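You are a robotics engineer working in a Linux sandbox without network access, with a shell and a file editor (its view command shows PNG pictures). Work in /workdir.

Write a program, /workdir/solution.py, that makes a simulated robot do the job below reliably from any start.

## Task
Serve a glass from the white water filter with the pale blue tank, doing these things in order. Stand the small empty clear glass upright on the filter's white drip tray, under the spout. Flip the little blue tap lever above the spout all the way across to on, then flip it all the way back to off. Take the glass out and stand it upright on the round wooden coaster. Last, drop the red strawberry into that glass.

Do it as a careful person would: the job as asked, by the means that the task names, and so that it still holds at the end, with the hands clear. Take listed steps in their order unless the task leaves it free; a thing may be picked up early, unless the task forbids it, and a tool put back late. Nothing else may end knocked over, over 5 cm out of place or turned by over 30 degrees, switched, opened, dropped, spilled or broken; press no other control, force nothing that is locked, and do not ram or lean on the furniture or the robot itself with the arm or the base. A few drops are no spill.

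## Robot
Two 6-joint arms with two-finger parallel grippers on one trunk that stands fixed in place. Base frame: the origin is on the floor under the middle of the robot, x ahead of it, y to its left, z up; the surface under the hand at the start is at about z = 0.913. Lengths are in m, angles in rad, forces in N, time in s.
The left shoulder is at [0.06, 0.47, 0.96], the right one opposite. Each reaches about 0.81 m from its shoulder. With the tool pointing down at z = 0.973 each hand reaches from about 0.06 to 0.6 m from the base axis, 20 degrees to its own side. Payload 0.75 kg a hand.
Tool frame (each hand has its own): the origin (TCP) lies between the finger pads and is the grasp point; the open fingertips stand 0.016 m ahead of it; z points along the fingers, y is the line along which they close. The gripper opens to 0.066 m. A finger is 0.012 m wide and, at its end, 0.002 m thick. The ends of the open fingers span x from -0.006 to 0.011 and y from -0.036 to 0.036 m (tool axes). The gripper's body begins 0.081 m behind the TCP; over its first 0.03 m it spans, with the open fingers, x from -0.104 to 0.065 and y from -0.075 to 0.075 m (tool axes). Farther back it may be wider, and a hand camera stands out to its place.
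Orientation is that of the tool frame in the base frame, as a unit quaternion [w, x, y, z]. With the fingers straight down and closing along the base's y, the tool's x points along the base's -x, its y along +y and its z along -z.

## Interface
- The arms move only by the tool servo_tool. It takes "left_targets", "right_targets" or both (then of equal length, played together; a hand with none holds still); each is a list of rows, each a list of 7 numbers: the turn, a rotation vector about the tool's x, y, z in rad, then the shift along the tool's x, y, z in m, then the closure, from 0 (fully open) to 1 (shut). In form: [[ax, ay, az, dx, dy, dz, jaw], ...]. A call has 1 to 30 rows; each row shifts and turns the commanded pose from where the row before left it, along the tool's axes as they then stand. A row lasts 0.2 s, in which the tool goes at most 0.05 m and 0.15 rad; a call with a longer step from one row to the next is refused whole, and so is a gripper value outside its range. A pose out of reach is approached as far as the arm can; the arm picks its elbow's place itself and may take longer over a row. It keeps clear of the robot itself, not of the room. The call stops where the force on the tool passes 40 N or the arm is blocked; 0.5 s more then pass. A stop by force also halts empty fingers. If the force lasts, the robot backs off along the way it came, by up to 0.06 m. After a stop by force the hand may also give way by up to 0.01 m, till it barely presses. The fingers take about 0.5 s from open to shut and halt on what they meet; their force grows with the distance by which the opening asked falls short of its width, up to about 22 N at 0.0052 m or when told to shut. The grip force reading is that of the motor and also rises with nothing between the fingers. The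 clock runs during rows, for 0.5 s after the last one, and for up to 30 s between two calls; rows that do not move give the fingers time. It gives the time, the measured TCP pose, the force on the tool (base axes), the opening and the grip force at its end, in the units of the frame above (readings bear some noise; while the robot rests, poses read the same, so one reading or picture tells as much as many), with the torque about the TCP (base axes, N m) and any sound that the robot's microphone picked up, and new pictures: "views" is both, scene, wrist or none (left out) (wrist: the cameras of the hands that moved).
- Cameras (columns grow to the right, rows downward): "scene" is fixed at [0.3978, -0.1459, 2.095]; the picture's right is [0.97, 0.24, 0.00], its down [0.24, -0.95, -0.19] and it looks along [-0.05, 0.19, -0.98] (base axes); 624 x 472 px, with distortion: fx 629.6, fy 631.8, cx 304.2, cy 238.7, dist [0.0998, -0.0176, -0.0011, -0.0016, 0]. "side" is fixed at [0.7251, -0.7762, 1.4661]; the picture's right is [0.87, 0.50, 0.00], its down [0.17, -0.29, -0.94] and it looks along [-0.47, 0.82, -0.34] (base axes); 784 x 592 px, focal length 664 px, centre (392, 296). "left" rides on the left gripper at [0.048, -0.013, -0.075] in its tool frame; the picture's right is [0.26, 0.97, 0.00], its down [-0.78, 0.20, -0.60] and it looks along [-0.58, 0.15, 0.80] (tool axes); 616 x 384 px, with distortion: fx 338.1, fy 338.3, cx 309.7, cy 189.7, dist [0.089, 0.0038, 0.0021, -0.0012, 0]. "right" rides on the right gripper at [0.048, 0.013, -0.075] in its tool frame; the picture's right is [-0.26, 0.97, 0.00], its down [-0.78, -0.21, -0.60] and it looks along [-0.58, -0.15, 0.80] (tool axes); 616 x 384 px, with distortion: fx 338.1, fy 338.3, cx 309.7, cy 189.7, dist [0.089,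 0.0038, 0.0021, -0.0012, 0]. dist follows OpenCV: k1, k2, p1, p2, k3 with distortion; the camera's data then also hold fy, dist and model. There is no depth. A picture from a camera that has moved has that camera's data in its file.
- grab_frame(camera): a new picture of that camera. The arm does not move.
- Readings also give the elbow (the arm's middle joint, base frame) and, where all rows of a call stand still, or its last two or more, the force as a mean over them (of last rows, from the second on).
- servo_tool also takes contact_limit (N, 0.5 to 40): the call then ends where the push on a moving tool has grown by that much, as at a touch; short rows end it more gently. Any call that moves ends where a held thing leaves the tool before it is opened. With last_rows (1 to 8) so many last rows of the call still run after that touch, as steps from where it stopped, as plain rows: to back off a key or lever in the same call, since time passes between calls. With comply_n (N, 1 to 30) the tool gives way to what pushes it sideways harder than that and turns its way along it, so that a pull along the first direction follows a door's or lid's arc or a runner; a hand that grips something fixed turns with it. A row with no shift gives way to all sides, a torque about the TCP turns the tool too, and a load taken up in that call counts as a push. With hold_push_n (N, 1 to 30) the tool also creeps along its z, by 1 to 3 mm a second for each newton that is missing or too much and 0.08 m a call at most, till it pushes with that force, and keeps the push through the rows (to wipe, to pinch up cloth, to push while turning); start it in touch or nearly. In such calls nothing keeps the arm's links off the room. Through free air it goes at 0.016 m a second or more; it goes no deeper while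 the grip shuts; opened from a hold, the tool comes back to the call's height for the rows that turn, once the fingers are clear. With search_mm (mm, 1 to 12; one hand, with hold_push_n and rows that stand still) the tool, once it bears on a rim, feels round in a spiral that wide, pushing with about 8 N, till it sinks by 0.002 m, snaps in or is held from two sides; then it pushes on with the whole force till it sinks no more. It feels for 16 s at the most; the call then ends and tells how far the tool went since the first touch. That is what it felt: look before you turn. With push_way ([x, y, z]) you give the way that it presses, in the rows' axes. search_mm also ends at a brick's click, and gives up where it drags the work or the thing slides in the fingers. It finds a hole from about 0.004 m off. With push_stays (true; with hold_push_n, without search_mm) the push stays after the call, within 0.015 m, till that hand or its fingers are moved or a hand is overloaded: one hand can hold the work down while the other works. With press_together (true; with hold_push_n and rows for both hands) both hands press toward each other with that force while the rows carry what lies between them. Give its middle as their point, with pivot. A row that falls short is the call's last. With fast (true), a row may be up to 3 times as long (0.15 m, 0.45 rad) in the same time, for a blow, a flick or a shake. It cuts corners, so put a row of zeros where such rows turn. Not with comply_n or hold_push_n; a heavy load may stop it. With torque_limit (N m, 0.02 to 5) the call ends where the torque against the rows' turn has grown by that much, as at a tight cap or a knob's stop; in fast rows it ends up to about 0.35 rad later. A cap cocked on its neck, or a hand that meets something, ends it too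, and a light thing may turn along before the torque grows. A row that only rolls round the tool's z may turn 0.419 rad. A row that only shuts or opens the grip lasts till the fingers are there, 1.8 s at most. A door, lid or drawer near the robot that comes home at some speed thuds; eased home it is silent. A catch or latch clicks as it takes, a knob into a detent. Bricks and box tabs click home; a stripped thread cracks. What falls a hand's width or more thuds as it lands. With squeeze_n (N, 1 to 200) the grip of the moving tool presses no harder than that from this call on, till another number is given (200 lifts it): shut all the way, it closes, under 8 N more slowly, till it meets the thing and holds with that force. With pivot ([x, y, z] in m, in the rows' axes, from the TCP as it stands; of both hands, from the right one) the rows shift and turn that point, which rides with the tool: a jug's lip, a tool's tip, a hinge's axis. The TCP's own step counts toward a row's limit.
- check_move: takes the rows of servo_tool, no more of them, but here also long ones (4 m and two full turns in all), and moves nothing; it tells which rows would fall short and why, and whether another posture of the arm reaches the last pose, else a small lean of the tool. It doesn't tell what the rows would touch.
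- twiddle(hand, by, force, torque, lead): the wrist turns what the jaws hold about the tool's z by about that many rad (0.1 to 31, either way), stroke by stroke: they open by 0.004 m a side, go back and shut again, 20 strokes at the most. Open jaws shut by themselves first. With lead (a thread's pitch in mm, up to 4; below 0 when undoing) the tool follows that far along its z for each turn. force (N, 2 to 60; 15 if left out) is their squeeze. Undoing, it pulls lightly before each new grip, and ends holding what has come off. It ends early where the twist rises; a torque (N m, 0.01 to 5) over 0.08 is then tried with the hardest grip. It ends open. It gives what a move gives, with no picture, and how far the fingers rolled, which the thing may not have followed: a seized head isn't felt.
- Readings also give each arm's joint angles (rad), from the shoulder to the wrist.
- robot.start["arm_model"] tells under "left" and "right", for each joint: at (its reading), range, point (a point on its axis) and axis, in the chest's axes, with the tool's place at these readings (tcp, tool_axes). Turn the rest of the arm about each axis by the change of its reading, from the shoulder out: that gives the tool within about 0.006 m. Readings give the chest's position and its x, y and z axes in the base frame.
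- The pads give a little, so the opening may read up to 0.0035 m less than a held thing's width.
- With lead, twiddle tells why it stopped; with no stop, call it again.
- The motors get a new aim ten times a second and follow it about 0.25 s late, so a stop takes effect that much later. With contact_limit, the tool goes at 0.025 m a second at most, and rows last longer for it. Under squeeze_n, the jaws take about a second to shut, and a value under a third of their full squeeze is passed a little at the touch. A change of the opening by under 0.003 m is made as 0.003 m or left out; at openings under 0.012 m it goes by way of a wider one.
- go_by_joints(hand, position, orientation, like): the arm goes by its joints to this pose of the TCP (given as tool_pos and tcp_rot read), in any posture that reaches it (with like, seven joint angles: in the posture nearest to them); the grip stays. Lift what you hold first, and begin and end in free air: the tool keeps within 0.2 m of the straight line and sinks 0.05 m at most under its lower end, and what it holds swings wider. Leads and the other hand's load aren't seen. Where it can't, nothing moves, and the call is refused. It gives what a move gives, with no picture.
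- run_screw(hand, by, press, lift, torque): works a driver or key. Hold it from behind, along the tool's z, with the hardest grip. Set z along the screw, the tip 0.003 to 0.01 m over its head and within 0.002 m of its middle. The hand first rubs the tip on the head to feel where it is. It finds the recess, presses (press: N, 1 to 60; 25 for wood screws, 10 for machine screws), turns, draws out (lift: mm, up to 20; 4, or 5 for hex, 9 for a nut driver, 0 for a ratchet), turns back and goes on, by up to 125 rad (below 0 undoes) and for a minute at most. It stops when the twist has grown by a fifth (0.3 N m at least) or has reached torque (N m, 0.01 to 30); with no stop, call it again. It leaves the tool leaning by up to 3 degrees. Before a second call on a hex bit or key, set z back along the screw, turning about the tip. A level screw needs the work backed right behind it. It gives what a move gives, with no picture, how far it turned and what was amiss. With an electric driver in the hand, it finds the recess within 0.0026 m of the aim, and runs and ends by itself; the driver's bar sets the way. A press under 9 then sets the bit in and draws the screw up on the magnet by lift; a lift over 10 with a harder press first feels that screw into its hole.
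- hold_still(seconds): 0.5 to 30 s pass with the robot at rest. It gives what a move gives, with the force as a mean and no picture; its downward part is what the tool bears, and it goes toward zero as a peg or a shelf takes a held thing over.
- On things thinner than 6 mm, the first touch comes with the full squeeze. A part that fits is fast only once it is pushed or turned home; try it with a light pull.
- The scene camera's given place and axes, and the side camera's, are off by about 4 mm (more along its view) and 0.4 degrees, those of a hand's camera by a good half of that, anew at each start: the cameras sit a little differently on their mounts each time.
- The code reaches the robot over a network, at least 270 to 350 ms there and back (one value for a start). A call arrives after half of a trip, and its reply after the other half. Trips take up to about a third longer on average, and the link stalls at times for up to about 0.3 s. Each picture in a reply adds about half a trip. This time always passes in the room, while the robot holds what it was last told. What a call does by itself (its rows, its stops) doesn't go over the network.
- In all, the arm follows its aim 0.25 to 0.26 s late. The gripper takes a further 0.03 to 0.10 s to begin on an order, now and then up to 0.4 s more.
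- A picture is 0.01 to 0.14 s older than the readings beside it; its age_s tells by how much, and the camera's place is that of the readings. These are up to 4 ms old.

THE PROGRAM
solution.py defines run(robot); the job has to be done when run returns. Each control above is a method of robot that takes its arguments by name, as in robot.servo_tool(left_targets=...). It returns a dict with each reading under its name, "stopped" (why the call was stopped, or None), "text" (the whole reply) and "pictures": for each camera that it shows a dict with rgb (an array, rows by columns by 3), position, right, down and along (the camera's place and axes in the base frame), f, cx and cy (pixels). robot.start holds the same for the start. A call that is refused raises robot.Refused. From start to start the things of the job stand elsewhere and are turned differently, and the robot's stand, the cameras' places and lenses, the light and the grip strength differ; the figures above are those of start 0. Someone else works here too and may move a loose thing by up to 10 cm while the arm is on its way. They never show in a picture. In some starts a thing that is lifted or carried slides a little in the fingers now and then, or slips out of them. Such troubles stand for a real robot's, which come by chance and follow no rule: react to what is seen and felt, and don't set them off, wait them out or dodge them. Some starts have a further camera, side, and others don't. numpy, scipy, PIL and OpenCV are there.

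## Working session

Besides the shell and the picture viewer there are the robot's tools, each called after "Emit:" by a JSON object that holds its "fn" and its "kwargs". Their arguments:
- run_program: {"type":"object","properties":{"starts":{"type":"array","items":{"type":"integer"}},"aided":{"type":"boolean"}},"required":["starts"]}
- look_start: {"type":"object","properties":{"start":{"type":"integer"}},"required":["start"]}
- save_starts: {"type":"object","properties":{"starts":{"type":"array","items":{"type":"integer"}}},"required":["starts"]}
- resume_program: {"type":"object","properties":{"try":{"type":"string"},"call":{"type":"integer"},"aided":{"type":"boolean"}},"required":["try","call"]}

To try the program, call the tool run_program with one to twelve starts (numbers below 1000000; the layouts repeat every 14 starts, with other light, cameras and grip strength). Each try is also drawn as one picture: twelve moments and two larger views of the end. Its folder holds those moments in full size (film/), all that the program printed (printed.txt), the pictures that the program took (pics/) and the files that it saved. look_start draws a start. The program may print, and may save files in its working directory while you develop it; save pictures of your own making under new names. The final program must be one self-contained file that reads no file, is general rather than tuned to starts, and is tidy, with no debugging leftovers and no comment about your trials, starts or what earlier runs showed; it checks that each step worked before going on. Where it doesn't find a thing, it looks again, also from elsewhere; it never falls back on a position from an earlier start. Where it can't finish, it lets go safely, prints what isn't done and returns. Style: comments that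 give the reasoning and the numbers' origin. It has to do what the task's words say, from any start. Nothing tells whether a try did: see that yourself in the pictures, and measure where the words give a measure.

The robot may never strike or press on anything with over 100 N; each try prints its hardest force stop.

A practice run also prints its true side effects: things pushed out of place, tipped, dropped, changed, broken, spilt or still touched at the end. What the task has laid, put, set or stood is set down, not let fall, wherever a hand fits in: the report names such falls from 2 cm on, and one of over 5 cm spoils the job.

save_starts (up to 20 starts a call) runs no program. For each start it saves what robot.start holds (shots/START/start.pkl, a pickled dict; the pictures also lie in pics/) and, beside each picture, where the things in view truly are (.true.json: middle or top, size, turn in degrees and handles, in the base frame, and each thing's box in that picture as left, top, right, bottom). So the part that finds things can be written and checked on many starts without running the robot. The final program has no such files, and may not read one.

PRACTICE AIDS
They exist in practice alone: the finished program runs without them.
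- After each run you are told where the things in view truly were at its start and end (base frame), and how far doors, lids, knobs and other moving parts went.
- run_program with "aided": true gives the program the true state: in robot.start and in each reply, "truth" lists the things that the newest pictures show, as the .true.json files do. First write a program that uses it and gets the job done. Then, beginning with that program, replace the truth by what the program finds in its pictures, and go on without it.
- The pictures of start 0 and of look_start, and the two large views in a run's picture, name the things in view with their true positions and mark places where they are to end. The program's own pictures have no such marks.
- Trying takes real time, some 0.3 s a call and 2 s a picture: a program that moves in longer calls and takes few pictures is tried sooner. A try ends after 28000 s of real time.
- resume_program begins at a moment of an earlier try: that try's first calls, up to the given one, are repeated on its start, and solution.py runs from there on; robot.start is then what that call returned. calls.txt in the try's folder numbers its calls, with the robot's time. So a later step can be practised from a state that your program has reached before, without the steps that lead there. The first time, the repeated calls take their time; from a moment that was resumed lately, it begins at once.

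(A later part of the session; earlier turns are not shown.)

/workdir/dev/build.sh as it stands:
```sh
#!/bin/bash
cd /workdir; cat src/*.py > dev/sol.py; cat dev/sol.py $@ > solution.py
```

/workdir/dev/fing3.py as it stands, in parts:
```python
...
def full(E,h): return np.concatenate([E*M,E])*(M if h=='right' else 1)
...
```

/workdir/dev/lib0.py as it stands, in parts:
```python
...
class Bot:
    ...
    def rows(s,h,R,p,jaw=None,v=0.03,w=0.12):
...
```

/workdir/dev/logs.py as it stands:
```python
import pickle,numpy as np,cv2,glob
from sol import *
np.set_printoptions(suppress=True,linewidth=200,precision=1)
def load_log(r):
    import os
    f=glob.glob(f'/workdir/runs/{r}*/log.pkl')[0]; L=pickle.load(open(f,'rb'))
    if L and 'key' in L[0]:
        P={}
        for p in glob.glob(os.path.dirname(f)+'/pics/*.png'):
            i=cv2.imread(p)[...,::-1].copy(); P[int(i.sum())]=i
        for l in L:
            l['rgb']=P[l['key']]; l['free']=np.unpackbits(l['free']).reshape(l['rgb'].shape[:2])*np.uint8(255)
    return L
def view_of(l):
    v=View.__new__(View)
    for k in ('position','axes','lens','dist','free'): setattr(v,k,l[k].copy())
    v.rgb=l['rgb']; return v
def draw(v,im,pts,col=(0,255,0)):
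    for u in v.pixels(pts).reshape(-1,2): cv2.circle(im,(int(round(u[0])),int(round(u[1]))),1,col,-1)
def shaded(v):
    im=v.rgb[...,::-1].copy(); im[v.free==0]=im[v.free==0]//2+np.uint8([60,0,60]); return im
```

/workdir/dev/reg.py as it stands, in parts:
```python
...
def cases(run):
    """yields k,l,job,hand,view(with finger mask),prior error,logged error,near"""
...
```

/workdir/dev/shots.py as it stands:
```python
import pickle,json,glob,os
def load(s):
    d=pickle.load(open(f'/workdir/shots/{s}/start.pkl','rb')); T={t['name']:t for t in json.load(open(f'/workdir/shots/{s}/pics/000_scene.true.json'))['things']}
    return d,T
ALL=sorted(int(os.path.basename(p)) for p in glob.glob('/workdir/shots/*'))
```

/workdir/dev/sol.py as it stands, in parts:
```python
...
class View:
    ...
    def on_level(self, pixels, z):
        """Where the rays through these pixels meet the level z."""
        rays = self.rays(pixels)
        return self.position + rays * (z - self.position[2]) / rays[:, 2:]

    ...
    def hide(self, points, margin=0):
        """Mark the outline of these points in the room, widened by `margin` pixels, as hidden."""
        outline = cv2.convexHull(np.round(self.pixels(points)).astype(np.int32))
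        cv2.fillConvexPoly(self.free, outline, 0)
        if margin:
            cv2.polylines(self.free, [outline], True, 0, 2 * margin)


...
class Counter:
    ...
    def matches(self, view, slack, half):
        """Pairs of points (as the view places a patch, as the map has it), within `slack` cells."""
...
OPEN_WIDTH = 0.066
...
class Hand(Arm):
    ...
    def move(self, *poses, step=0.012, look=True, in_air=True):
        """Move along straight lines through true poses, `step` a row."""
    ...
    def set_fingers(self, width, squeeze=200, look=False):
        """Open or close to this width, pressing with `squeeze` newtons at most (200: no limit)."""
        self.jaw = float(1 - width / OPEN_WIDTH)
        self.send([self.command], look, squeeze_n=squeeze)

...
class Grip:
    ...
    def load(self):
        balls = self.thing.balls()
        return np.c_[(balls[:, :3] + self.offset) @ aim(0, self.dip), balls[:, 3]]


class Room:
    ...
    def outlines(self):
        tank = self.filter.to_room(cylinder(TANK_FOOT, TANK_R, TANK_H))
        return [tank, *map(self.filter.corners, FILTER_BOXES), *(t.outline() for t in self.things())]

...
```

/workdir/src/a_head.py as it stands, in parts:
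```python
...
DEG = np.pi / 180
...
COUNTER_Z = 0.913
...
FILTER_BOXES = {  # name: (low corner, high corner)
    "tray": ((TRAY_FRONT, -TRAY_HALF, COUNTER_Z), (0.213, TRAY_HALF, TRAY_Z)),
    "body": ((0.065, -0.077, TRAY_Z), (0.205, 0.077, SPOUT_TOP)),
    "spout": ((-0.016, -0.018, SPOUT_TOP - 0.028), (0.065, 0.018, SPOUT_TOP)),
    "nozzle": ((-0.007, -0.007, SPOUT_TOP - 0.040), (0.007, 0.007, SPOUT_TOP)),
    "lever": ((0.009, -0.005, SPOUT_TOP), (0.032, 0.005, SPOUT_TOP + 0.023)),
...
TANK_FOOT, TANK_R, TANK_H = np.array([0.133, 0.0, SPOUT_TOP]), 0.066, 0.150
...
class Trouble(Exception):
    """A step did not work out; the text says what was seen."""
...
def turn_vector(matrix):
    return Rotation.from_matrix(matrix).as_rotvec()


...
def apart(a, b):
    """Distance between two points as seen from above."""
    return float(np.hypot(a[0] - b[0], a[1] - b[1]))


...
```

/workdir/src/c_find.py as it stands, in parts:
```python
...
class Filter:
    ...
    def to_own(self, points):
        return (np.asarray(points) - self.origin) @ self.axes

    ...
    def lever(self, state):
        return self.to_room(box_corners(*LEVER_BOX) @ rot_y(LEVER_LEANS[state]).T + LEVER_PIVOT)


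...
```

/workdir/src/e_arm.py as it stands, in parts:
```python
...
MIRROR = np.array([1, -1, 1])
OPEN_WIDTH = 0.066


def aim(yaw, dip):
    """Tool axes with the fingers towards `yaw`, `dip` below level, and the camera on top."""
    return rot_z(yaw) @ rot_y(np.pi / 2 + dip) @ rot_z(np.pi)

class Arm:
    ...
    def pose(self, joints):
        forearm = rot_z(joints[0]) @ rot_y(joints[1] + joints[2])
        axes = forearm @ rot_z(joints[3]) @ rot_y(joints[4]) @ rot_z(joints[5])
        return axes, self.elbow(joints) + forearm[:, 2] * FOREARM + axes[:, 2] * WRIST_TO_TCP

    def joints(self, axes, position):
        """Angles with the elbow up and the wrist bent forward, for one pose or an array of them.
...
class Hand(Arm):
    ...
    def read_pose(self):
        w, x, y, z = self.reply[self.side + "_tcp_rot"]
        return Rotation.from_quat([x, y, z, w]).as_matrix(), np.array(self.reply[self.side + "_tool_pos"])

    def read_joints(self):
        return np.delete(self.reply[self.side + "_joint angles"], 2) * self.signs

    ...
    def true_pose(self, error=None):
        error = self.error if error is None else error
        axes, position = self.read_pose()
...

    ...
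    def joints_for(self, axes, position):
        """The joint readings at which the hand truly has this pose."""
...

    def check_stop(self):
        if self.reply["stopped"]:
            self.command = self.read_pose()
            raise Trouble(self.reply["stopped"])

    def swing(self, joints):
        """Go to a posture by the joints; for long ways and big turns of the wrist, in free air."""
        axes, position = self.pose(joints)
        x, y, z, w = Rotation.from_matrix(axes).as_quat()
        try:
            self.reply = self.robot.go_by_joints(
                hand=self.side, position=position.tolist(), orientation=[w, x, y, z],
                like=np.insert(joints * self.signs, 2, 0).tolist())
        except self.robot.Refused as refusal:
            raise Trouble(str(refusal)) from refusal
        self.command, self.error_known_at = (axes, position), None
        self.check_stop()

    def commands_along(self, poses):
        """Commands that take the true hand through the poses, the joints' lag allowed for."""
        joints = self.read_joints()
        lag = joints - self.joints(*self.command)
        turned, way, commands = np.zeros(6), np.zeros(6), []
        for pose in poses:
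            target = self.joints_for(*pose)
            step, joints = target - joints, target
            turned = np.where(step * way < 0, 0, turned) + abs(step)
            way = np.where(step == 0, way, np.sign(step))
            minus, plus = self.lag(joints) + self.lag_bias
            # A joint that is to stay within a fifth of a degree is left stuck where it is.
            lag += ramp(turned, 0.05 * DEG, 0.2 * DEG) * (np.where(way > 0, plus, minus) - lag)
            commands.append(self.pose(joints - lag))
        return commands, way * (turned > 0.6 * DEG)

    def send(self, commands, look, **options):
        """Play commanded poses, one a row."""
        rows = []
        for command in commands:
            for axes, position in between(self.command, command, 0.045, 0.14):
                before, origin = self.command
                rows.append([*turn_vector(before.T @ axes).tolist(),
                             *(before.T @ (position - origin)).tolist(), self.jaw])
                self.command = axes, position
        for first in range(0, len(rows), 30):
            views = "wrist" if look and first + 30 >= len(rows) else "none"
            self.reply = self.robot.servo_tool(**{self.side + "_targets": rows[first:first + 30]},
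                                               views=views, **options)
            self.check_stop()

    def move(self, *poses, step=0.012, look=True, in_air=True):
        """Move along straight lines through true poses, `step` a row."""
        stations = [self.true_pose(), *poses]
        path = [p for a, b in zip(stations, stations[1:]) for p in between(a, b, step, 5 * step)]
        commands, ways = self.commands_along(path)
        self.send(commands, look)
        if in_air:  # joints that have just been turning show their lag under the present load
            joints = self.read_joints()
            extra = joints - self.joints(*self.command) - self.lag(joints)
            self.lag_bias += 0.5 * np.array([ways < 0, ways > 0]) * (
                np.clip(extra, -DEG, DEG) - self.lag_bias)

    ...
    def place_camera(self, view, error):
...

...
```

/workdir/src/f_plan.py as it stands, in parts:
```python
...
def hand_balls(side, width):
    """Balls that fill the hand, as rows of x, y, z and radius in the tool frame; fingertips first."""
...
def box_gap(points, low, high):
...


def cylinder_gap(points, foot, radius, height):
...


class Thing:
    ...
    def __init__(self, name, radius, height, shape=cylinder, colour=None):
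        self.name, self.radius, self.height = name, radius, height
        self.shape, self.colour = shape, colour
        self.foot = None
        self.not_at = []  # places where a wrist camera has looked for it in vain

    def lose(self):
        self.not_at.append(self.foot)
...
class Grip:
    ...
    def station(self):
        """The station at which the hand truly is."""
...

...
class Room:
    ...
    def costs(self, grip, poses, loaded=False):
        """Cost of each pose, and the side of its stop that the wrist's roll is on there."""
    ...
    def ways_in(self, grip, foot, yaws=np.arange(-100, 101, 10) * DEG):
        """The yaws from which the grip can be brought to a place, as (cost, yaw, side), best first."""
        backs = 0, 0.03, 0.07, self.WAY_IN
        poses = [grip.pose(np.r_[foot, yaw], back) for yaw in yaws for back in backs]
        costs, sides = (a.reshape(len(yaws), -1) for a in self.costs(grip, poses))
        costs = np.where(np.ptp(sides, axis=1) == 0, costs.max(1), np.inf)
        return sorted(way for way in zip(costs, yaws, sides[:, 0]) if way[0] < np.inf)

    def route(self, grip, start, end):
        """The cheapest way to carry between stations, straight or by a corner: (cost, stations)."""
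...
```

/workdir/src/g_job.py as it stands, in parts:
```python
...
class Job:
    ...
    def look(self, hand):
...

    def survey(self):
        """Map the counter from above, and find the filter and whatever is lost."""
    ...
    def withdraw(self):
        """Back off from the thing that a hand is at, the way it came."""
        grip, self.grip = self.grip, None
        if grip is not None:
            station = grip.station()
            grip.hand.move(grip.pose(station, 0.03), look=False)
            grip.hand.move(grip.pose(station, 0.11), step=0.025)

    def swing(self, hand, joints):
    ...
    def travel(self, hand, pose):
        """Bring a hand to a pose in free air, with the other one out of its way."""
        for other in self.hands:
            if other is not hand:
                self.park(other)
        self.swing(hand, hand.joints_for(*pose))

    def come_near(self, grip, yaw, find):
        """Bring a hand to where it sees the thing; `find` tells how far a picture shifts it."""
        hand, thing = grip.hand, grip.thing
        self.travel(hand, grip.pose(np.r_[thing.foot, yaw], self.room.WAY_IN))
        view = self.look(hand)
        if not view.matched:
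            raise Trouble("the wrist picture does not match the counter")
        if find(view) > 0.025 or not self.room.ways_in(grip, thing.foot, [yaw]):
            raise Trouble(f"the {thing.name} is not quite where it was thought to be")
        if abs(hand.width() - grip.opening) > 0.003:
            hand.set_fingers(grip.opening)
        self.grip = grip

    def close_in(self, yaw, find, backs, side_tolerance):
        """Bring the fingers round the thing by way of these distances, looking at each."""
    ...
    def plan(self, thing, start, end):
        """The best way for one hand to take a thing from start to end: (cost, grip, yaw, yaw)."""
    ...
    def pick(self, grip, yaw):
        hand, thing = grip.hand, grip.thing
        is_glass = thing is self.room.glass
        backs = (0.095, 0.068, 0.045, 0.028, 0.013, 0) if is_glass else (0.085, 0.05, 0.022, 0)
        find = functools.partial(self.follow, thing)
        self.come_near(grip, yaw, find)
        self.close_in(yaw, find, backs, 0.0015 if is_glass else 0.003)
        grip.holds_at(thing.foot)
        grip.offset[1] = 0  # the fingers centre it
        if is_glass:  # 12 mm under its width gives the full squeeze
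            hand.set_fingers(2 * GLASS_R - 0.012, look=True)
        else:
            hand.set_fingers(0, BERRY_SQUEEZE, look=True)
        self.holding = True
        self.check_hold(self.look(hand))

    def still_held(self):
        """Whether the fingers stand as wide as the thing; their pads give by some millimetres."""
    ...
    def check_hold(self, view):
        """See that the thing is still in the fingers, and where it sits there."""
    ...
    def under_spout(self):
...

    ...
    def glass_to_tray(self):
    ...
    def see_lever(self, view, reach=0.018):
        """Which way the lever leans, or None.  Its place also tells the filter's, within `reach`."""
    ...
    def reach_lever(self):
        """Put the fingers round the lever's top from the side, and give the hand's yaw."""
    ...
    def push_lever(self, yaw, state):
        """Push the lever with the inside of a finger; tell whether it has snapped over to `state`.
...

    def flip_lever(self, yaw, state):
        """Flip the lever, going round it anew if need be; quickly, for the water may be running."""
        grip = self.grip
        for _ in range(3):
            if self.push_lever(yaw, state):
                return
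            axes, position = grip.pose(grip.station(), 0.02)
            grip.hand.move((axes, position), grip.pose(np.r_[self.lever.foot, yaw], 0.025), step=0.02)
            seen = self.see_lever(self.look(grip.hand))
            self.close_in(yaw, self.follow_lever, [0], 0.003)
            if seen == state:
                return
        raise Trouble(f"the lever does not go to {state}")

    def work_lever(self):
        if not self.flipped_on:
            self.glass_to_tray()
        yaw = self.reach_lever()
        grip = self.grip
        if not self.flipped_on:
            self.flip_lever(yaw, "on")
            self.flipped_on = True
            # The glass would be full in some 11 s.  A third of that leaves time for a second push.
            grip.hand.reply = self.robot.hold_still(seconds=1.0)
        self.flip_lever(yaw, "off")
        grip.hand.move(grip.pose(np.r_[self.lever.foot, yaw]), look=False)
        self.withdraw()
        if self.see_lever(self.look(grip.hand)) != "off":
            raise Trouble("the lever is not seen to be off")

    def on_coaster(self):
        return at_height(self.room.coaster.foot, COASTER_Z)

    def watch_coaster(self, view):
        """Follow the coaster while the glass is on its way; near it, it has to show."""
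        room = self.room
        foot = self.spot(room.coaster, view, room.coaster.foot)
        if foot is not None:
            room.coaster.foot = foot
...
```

```bash
cd /workdir && python3 - <<'EOF'
import re
p='src/e_arm.py'; s=open(p).read()
old=s[s.index("        joints = self.read_joints()\n        near ="):]
new='''        joints = self.read_joints()
        near = self.error_known_at is not None and abs(joints - self.error_known_at).max() < 0.6
        # How far the error may be from what is expected: after a short move, or after a swing.
        doubt = np.repeat([1.2 * DEG, 0.004] if near else [5 * DEG, 0.015], 3)
        # From high up, a degree shifts the picture by a third of a tile, and a push on the hand
        # by a whole one.  Low down there is too little counter in view to tell the tiles apart.
        searches = [(self.error, WIDE_SEARCH)]
        if near:
            low = self.true_pose()[1][2] < COUNTER_Z + 0.13
            searches.insert(0 if low else 1, (self.error, NARROW_SEARCH))
        else:
            tilts = np.vstack([np.zeros(6), np.eye(6)[:2], -np.eye(6)[:2]]) * 5 * DEG
            searches += [(tilt, WIDE_SEARCH) for tilt in tilts]
        found = (self.match(view, counter, outlines, *search, doubt) for search in searches)
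        error = next((error for error in found if error is not None), None)
        view.matched = error is not None
        if view.matched:
            self.error, self.error_known_at = error, joints
        self.place_camera(view, self.error)
        return view

    def match(self, view, counter, outlines, error, stages, doubt):
        """Search from `error` for the error at which the picture lies on the map; None if it won't."""
        fingers = view.free
        for slack, half in stages:
            self.place_camera(view, error)
            view.free = fingers.copy()
            for outline in outlines:
                view.hide(outline, 4)
            pairs = counter.matches(view, slack, half)
            view.free = fingers
            if len(pairs) >= 10 and slack > 5:
                agree = cv2.findHomography(pairs[:, :2], pairs[:, 2:], cv2.RANSAC, 0.003)[1]
                pairs = pairs[agree.ravel() > 0]
            if len(pairs) < 10:
                return None
            pixels = view.pixels(np.c_[pairs[:, :2], np.full(len(pairs), COUNTER_Z)])

            def misfit(e):
                self.place_camera(view, e)
                off = (view.on_level(pixels, COUNTER_Z)[:, :2] - pairs[:, 2:]).ravel() / 0.001
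                # Patches overlap about ninefold, so each counts a third as much as it seems to.
                return np.r_[np.sign(off) * np.sqrt(np.log1p(off ** 2)) / 2, (e - self.error) / doubt]

            error = least_squares(misfit, error, x_scale=doubt).x
            self.place_camera(view, error)
            good = np.linalg.norm(view.on_level(pixels, COUNTER_Z)[:, :2] - pairs[:, 2:], axis=1) < 0.0013
        trusted = good.sum() >= (25 if stages is WIDE_SEARCH else 12) and good.mean() > 0.5
        plausible = np.linalg.norm(error[:3]) < 14 * DEG and np.linalg.norm(error[3:]) < 0.055
        self._m = (good.sum(), good.mean())
        return error if trusted and plausible else None
'''
s=s.replace(old,new)
s=s.replace('''OPEN_WIDTH = 0.066
''','''OPEN_WIDTH = 0.066

# Stages of matching a picture with the map: how far a patch may lie off and half its size, in
# cells of 2 mm.  The narrow search stays under half a tile; the wide one goes by the tiles' tones.
WIDE_SEARCH, NARROW_SEARCH = ((24, 17), (5, 12), (3, 12)), ((5, 11), (3, 11))
''')
open(p,'w').write(s)
EOF
dev/build.sh dev/trace.py && cd dev && cat > t_far.py <<'EOF'
# first looks after a swing: which starting guesses converge, and to what
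from reg import *
import sys
FAR=np.repeat([5*DEG,.015],3)
for run in sys.argv[1:]:
    for k,l,j,h,v,e,near in cases(run):
        if near or k>70: continue
        res=[]
        for tilt in np.vstack([np.zeros(6), np.eye(6)[:2], -np.eye(6)[:2]]) * 5 * DEG:
            h._m=(0,0); w=h.match(v,j.room.counter,j.room.outlines(),tilt,WIDE_SEARCH,FAR)
            res.append(('-' if w is None else f'{np.linalg.norm(w[3:]-e[3:])*1e3:.0f}mm')+f'({h._m[0]},{h._m[1]:.2f})')
            if w is not None: W=w
        print(run,k,*res, W[:3]/DEG if run=='015_start7' else '',W[3:]*1e3 if run=='015_start7' else '')
EOF
python3 t_far.py 015_start7 015_start10 015_start12 015_start11 015_start4| cut -c1-200
```

```text
015_start7 0 0mm(107,0.86) 0mm(107,0.85) 0mm(107,0.85) 17mm(39,0.56) 0mm(107,0.85) [ 4.2 -4.  -4.1] [12.  17.8 -9.8]
015_start7 17 30mm(176,0.97) -(51,0.49) 30mm(177,0.97) 30mm(177,0.97) -(0,0.00) [-2.9  3.2 -2.5] [3.8 0.2 9.3]
015_start10 0 0mm(163,1.00) 0mm(163,1.00) 0mm(163,1.00) 0mm(163,1.00) 0mm(163,1.00)  
015_start10 3 0mm(136,0.94) 0mm(136,0.94) 0mm(137,0.95) 0mm(138,0.96) 0mm(136,0.94)  
015_start10 4 0mm(128,0.89) 0mm(128,0.89) 0mm(127,0.88) 0mm(126,0.88) 0mm(126,0.88)  
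015_start10 21 0mm(123,0.98) 0mm(124,0.99) 0mm(123,0.98) 0mm(123,0.98) -(19,0.42)  
015_start10 30 0mm(93,0.97) 0mm(91,0.97) 0mm(91,0.97) 0mm(91,0.97) -(0,0.00)  
015_start10 31 0mm(107,0.95) 0mm(107,0.95) 0mm(107,0.95) 0mm(105,0.97) -(5,0.42)  
015_start12 0 0mm(183,0.96) 0mm(183,0.96) 0mm(183,0.96) 0mm(183,0.96) 0mm(183,0.96)  
015_start12 3 0mm(159,0.96) 0mm(159,0.96) 0mm(159,0.96) 0mm(159,0.96) 0mm(159,0.96)  
015_start12 20 0mm(175,0.99) 0mm(175,0.99) 0mm(174,0.98) 0mm(174,0.98) 0mm(175,0.99)  
015_start12 36 0mm(134,0.96) 0mm(134,0.96) 0mm(134,0.96) 0mm(134,0.96) 0mm(134,0.96)  
015_start12 44 0mm(149,0.96) 0mm(150,0.96) 0mm(146,0.94) -(33,0.50) 0mm(150,0.96)  
015_start12 60 0mm(89,0.95) 0mm(89,0.95) 0mm(89,0.95) 0mm(89,0.95) 0mm(89,0.96)  
015_start11 0 0mm(180,1.00) 0mm(180,1.00) 0mm(181,1.00) 0mm(180,1.00) 0mm(181,1.00)  
015_start11 18 0mm(131,0.98) 0mm(132,0.99) 0mm(131,0.98) 0mm(131,0.98) 0mm(131,0.98)  
015_start11 26 0mm(109,0.96) 0mm(110,0.94) -(0,0.00) -(0,0.00) 0mm(110,0.94)  
015_start11 33 0mm(121,0.90) 0mm(121,0.90) 0mm(121,0.90) 0mm(150,0.91) 0mm(121,0.90)  
015_start11 51 0mm(133,0.99) 0mm(130,0.98) 0mm(129,0.98) 0mm(133,0.99) 0mm(132,0.99)  
015_start11 68 0mm(91,0.88) 0mm(91,0.88) 0mm(91,0.88) 0mm(91,0.88) 0mm(91,0.88)  
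015_start4 0 0mm(177,0.94) 0mm(177,0.94) 0mm(177,0.94) 0mm(177,0.94) 0mm(177,0.94)  
015_start4 18 0mm(113,0.90) 0mm(113,0.90) 0mm(113,0.90) 0mm(113,0.90) 0mm(113,0.90)  
015_start4 26 0mm(123,0.87) 0mm(123,0.87) 0mm(123,0.87) 0mm(123,0.87) 0mm(123,0.87)  
015_start4 47 0mm(116,0.97) 0mm(116,0.97) 0mm(116,0.97) 0mm(114,0.97) 0mm(114,0.97)  
```

```bash
cd /workdir/dev && cat > t_near.py <<'EOF'
from reg import *
import sys
NEAR=np.repeat([1.2*DEG,.004],3); rows=[]
for run in sys.argv[1:]:
    for k,l,j,h,v,e,near in cases(run):
        if not near or k>75: continue
        r=[]
        for st in (WIDE_SEARCH,NARROW_SEARCH):
            h._m=(0,0); w=h.match(v,j.room.counter,j.room.outlines(),h.error,st,NEAR)
            r+=[np.nan if w is None else np.linalg.norm(w[3:]-e[3:])*1e3,*h._m]
        rows.append((run,k,(l['pose'][1][2]-COUNTER_Z)*100,np.linalg.norm(e[3:]-h.error[3:])*1e3,*r))
pickle.dump(rows,open('near_%s.pkl'%sys.argv[1],'wb'))
EOF
(python3 t_near.py 015_start7 015_start10 015_start12 015_start11 015_start4 012_start3 012_start1 &  python3 t_near.py 015_start8 015_start9 015_start13 012_start2 012_start5 012_start6 013_start3; wait); python3 - <<'EOF'
import pickle,numpy as np,glob
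R=sum((pickle.load(open(f,'rb')) for f in glob.glob('/workdir/dev/near_*.pkl')),[])
A=np.array([r[2:] for r in R]); print(len(R))
for lo,hi in ((0,7),(7,10),(10,13),(13,17),(17,40)):
    a=A[(A[:,0]>=lo)&(A[:,0]<hi)]; w=~np.isnan(a[:,2]); n=~np.isnan(a[:,5])
    print(lo,hi,len(a),'wide ok',w.sum(),'good',np.percentile(a[w,3],[0,5,50]),np.round(np.percentile(a[w,4],[0,5,50]),2),'narrow ok',n.sum(),np.percentile(a[n,6],[0,5,50]),np.round(np.percentile(a[n,7],[0,5,50]),2),'change',np.round(np.percentile(a[:,1],[50,95,100]),1))
for r in R:
    if r[4]>2.5 or r[7]>2.5 or (np.isnan(r[7]) and not np.isnan(r[4])) or r[3]>6: print(r[0],r[1],np.round(r[2:],1))
EOF
```

```text
774
0 7 103 wide ok 87 good [ 31.   41.2 112. ] [0.77 0.88 1.  ] narrow ok 101 [ 13.  28. 113.] [0.77 0.87 1.  ] change [0.6 1.5 2.5]
7 10 354 wide ok 325 good [ 27.  48. 144.] [0.62 0.8  0.99] narrow ok 352 [ 23.    40.55 138.5 ] [0.56 0.79 0.99] change [0.8 2.3 5.5]
10 13 95 wide ok 95 good [ 69.   85.8 155. ] [0.71 0.85 0.97] narrow ok 95 [ 77.   87.7 154. ] [0.7  0.84 0.98] change [0.8 1.7 3.1]
13 17 87 wide ok 87 good [ 89.  110.3 152. ] [0.79 0.88 0.98] narrow ok 86 [ 86.  109.5 152.5] [0.78 0.88 0.98] change [1.2 3.3 8.1]
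17 40 135 wide ok 130 good [ 99. 107. 152.] [0.89 0.93 0.99] narrow ok 130 [ 91. 108. 151.] [0.89 0.93 0.99] change [ 0.7  2.5 15. ]
012_start6 61 [13.3  8.1  0.1 90.   0.8  0.  98.   0.8]
015_start7 16 [1.5e+01 6.0e+00 1.0e-01 1.3e+02 9.0e-01     nan 1.7e+01 3.0e-01]
015_start10 27 [ 18.9   7.8   9.8 134.    1.   10.  133.    1. ]
015_start10 28 [ 20.6  15.   22.9 162.    1.    0.3  91.    0.9]
015_start10 29 [1.98e+01 3.40e+00 2.41e+01 1.50e+02 1.00e+00 1.00e-01 1.03e+02 1.00e+00]
012_start1 12 [ 9.6  2.2  3.3 67.   0.8  0.1 75.   0.8]
```

```bash
cd /workdir && python3 - <<'EOF'
p='src/e_arm.py'; s=open(p).read()
old=s[s.index("        joints = self.read_joints()\n        near ="):s.index("        found = (self.match(")]
new='''        joints = self.read_joints()
        if self.error_known_at is not None and abs(joints - self.error_known_at).max() < 0.6:
            doubt = np.repeat([1.2 * DEG, 0.004], 3)  # what the play of the joints adds in a move
            searches = [(self.error, WIDE_SEARCH), (self.error, NARROW_SEARCH)]
        else:
            doubt = np.repeat([5 * DEG, 0.015], 3)  # all that the readings may be off
            tilts = np.vstack([np.zeros(6), np.eye(6)[:2], -np.eye(6)[:2]]) * 5 * DEG
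            searches = [(guess, WIDE_SEARCH) for guess in (self.error, *tilts)]
'''
s=s.replace(old,new)
s=s.replace('''        trusted = good.sum() >= (25 if stages is WIDE_SEARCH else 12) and good.mean() > 0.5
''','''        count, share = (40, 0.7) if stages is WIDE_SEARCH else (12, 0.5)  # wide ones can fit by chance
''')
s=s.replace('''        self._m = (good.sum(), good.mean())
        return error if trusted and plausible else None''','''        return error if good.sum() >= count and good.mean() > share and plausible else None''')
s=s.replace('''# cells of 2 mm.  The narrow search stays under half a tile; the wide one goes by the tiles' tones.
''','''# cells of 2 mm.  The wide search tells the tiles apart by their tones.  The narrow one is for a
# camera too low for that: it stays under half a tile, so that it cannot slip to the next.
''')
s=s.replace('''    def check_stop(self):''','''    def joint_errors(self):
        """The reading's error as offsets of the joints, which hold roughly in other postures too."""
        return self.joints(*self.true_pose()) - self.joints(*self.read_pose())

    def check_stop(self):''')
s=s.replace('''        axes, position = self.pose(joints)
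        x, y, z, w = Rotation.from_matrix(axes).as_quat()
''','''        axes, position = self.pose(joints)
        true_axes, true_position = self.pose(joints + self.joint_errors())
        x, y, z, w = Rotation.from_matrix(axes).as_quat()
''')
s=s.replace('''        self.command, self.error_known_at = (axes, position), None
        self.check_stop()
''','''        self.command, self.error_known_at = (axes, position), None
        self.error = np.r_[turn_vector(axes.T @ true_axes), true_position - position]
        self.check_stop()
''')
open(p,'w').write(s)
p='src/g_job.py'; s=open(p).read()
s=s.replace('''        self.swing(hand, hand.joints_for(*pose))
''','''        self.swing(hand, hand.joints(*pose) - hand.joint_errors())
''')
open(p,'w').write(s)
EOF
dev/build.sh dev/trace.py; cat dev/t_plan.py | head -40
```

```text
from logs import *
from shots import *
import sys,time
class R:
    Refused=ValueError
    def __init__(s,d): s.start=d
    def grab_frame(s,camera): return {'pictures':{camera:s.start['pictures'][camera]}}
def show(p): return f"{p[0]:.1f} {p[1].hand.side[0]} d{p[1].dip/DEG:.0f} {p[2]/DEG:.0f}>{p[3]/DEG:.0f}" if p[1] else 'none'
for s in map(int,sys.argv[1:]):
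    d,T=load(s); j=Job(R(d)); t=time.time(); j.survey(); r=j.room; o=[f'{s} survey {time.time()-t:.1f}s glass off {apart(r.glass.foot,T["juice glass"]["centre"])*1e3:.0f}']
    if apart(r.glass.foot,T["juice glass"]["centre"])>.025: r.glass.foot=at_height(T["juice glass"]["centre"],COUNTER_Z)
    for thing,tg in ((r.glass,j.under_spout),(r.glass,j.on_coaster),(r.berry,j.over_glass)):
        p=j.plan(thing,thing.foot,tg()); x=show(p)
        if p[0]>5:
            t=time.time(); c,sp=j.relay_spot(thing,tg())
            x+=f' [relay {c:.1f} {time.time()-t:.1f}s'+(f' {sp[:2]*100} {show(j.plan(thing,thing.foot,sp))}; {show(j.plan(thing,sp,tg()))}]' if sp is not None else ']')
        o.append(x); thing.foot=tg()
    print(' | '.join(o))
```

```bash
cd /workdir && python3 - <<'EOF'
p='src/f_plan.py'; s=open(p).read()
s=s.replace('''        self.not_at = []  # places where a wrist camera has looked for it in vain
''','''        self.not_at = []  # places where a wrist camera has looked for it in vain
        self.tried_from = []  # hands and yaws of the attempts to get at it
''')
s=s.replace('''        costs = np.where(np.ptp(sides, axis=1) == 0, costs.max(1), np.inf)
''','''        costs = np.where(np.ptp(sides, axis=1) == 0, costs.max(1), np.inf)
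        # A new attempt should see the thing from another side.
        costs += [0.6 * grip.thing.tried_from.count((grip.hand.side, yaw)) for yaw in yaws]
''')
open(p,'w').write(s)
p='src/g_job.py'; s=open(p).read()
s=s.replace('''            grip.hand.move(grip.pose(station, 0.11), step=0.025)
''','''            grip.hand.move(grip.pose(station, 0.11), step=0.025, look=not grip.hand.jaw)
            if grip.hand.jaw:  # open fingers leave the camera the widest view
                grip.hand.set_fingers(OPEN_WIDTH, look=True)
''')
s=s.replace('''        hand, thing = grip.hand, grip.thing
        self.travel(hand, grip.pose(np.r_[thing.foot, yaw], self.room.WAY_IN))
''','''        hand, thing = grip.hand, grip.thing
        thing.tried_from.append((hand.side, yaw))
        self.travel(hand, grip.pose(np.r_[thing.foot, yaw], self.room.WAY_IN))
''')
s=s.replace('''        self.holding = True
        self.check_hold(self.look(hand))
''','''        self.holding = True
        self.check_hold(self.look(hand))
        thing.tried_from = []
''')
old=s[s.index("    def flip_lever("):s.index("    def on_coaster(")]
new='''    def flip_lever(self, yaw, state):
        """Flip the lever, going round it anew if need be; quickly, for the water may be running."""
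        grip = self.grip
        for _ in range(3):
            if self.push_lever(yaw, state):
                return
            grip.hand.move(grip.pose(grip.station(), 0.02), step=0.02, look=False)
            for back in (0.025, 0.06):
                grip.hand.move(grip.pose(np.r_[self.lever.foot, yaw], back), step=0.02)
                seen = self.see_lever(self.look(grip.hand))
                if seen is not None:
                    break
            else:
                raise Trouble("the lever is not to be seen")
            self.close_in(yaw, self.follow_lever, [0.02, 0] if back > 0.03 else [0], 0.003)
            if seen == state:
                return
        raise Trouble(f"the lever does not go to {state}")

    def work_lever(self):
        if not self.flipped_on:
            self.glass_to_tray()
        yaw = self.reach_lever()
        grip, hand = self.grip, self.grip.hand
        if not self.flipped_on:
            began = hand.reply["clock"]
            self.flip_lever(yaw, "on")
            self.flipped_on = True
            # The glass would be full in some 11 s.  A third of that leaves time for a second push.
            if hand.reply["clock"] - began < 3:
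                hand.reply = self.robot.hold_still(seconds=0.5)
        self.flip_lever(yaw, "off")
        hand.move(grip.pose(np.r_[self.lever.foot, yaw]), look=False)
        self.withdraw()
        if self.see_lever(self.look(hand)) != "off":
            raise Trouble("the lever is not seen to be off")

'''
s=s.replace(old,new)
open(p,'w').write(s)
EOF
dev/build.sh dev/trace.py; cd dev; cat > t_clear.py <<'EOF'
from logs import *
from shots import *
class R:
    Refused=ValueError
    def __init__(s,d): s.start=d
    def grab_frame(s,camera): return {'pictures':{camera:s.start['pictures'][camera]}}
def gaps(r,pose,side,w):
    b=hand_balls(side,w); c=pose[1]+b[:,:3]@pose[0].T; own=r.filter.to_own(c)
    return round(1e3*min((box_gap(own,*bx)-b[:,3]).min() for bx in FILTER_BOXES.values())), round(1e3*(cylinder_gap(own,TANK_FOOT,TANK_R,TANK_H)-b[:,3]).min())
for s in (0,1,2,8,11,12,13):
    d,T=load(s); j=Job(R(d)); j.survey(); r=j.room; r.glass.foot=j.under_spout()
    def cn(grip,yaw,find):
        st=np.r_[j.lever.foot,yaw]
        print(s,'lever',grip.hand.side,round(grip.dip/DEG),round(yaw/DEG),[gaps(r,grip.pose(st,b),grip.hand.side,w) for b,w in ((.13,.066),(.11,.066),(.07,.02),(0,.02))],end=' '); raise Trouble()
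    j.come_near=cn
    try: j.reach_lever()
    except Trouble: pass
    c,grip,yaw,_=j.plan(r.glass,r.glass.foot,j.on_coaster())
    if grip: print('glass',grip.hand.side,round(grip.dip/DEG),round(yaw/DEG),[gaps(r,grip.pose(np.r_[r.glass.foot,yaw],b),grip.hand.side,.066) for b in (.13,.07,0)])
    else: print()
EOF
python3 t_clear.py
```

```text
0 lever left 30 -70 [(108, 63), (88, 51), (46, 44), (-8, 17)] glass left 30 0 [(66, 149), (30, 108), (20, 60)]
1 lever left 30 -70 [(108, 63), (88, 51), (46, 44), (-8, 17)] glass left 30 10 [(64, 145), (29, 103), (22, 53)]
2 lever left 30 -70 [(108, 63), (88, 51), (46, 44), (-8, 17)] glass right 30 40 [(64, 122), (34, 81), (15, 36)]
8 lever left 30 -69 [(108, 63), (88, 51), (46, 44), (-8, 17)] glass left 30 0 [(66, 149), (30, 108), (20, 59)]
11 lever left 25 -70 [(103, 70), (87, 57), (45, 47), (-8, 17)] 
12 lever left 30 -70 [(108, 63), (88, 51), (46, 44), (-8, 17)] 
13 lever left 30 -70 [(108, 63), (88, 51), (46, 44), (-8, 17)] glass right 30 70 [(56, 86), (31, 53), (13, 23)]
```

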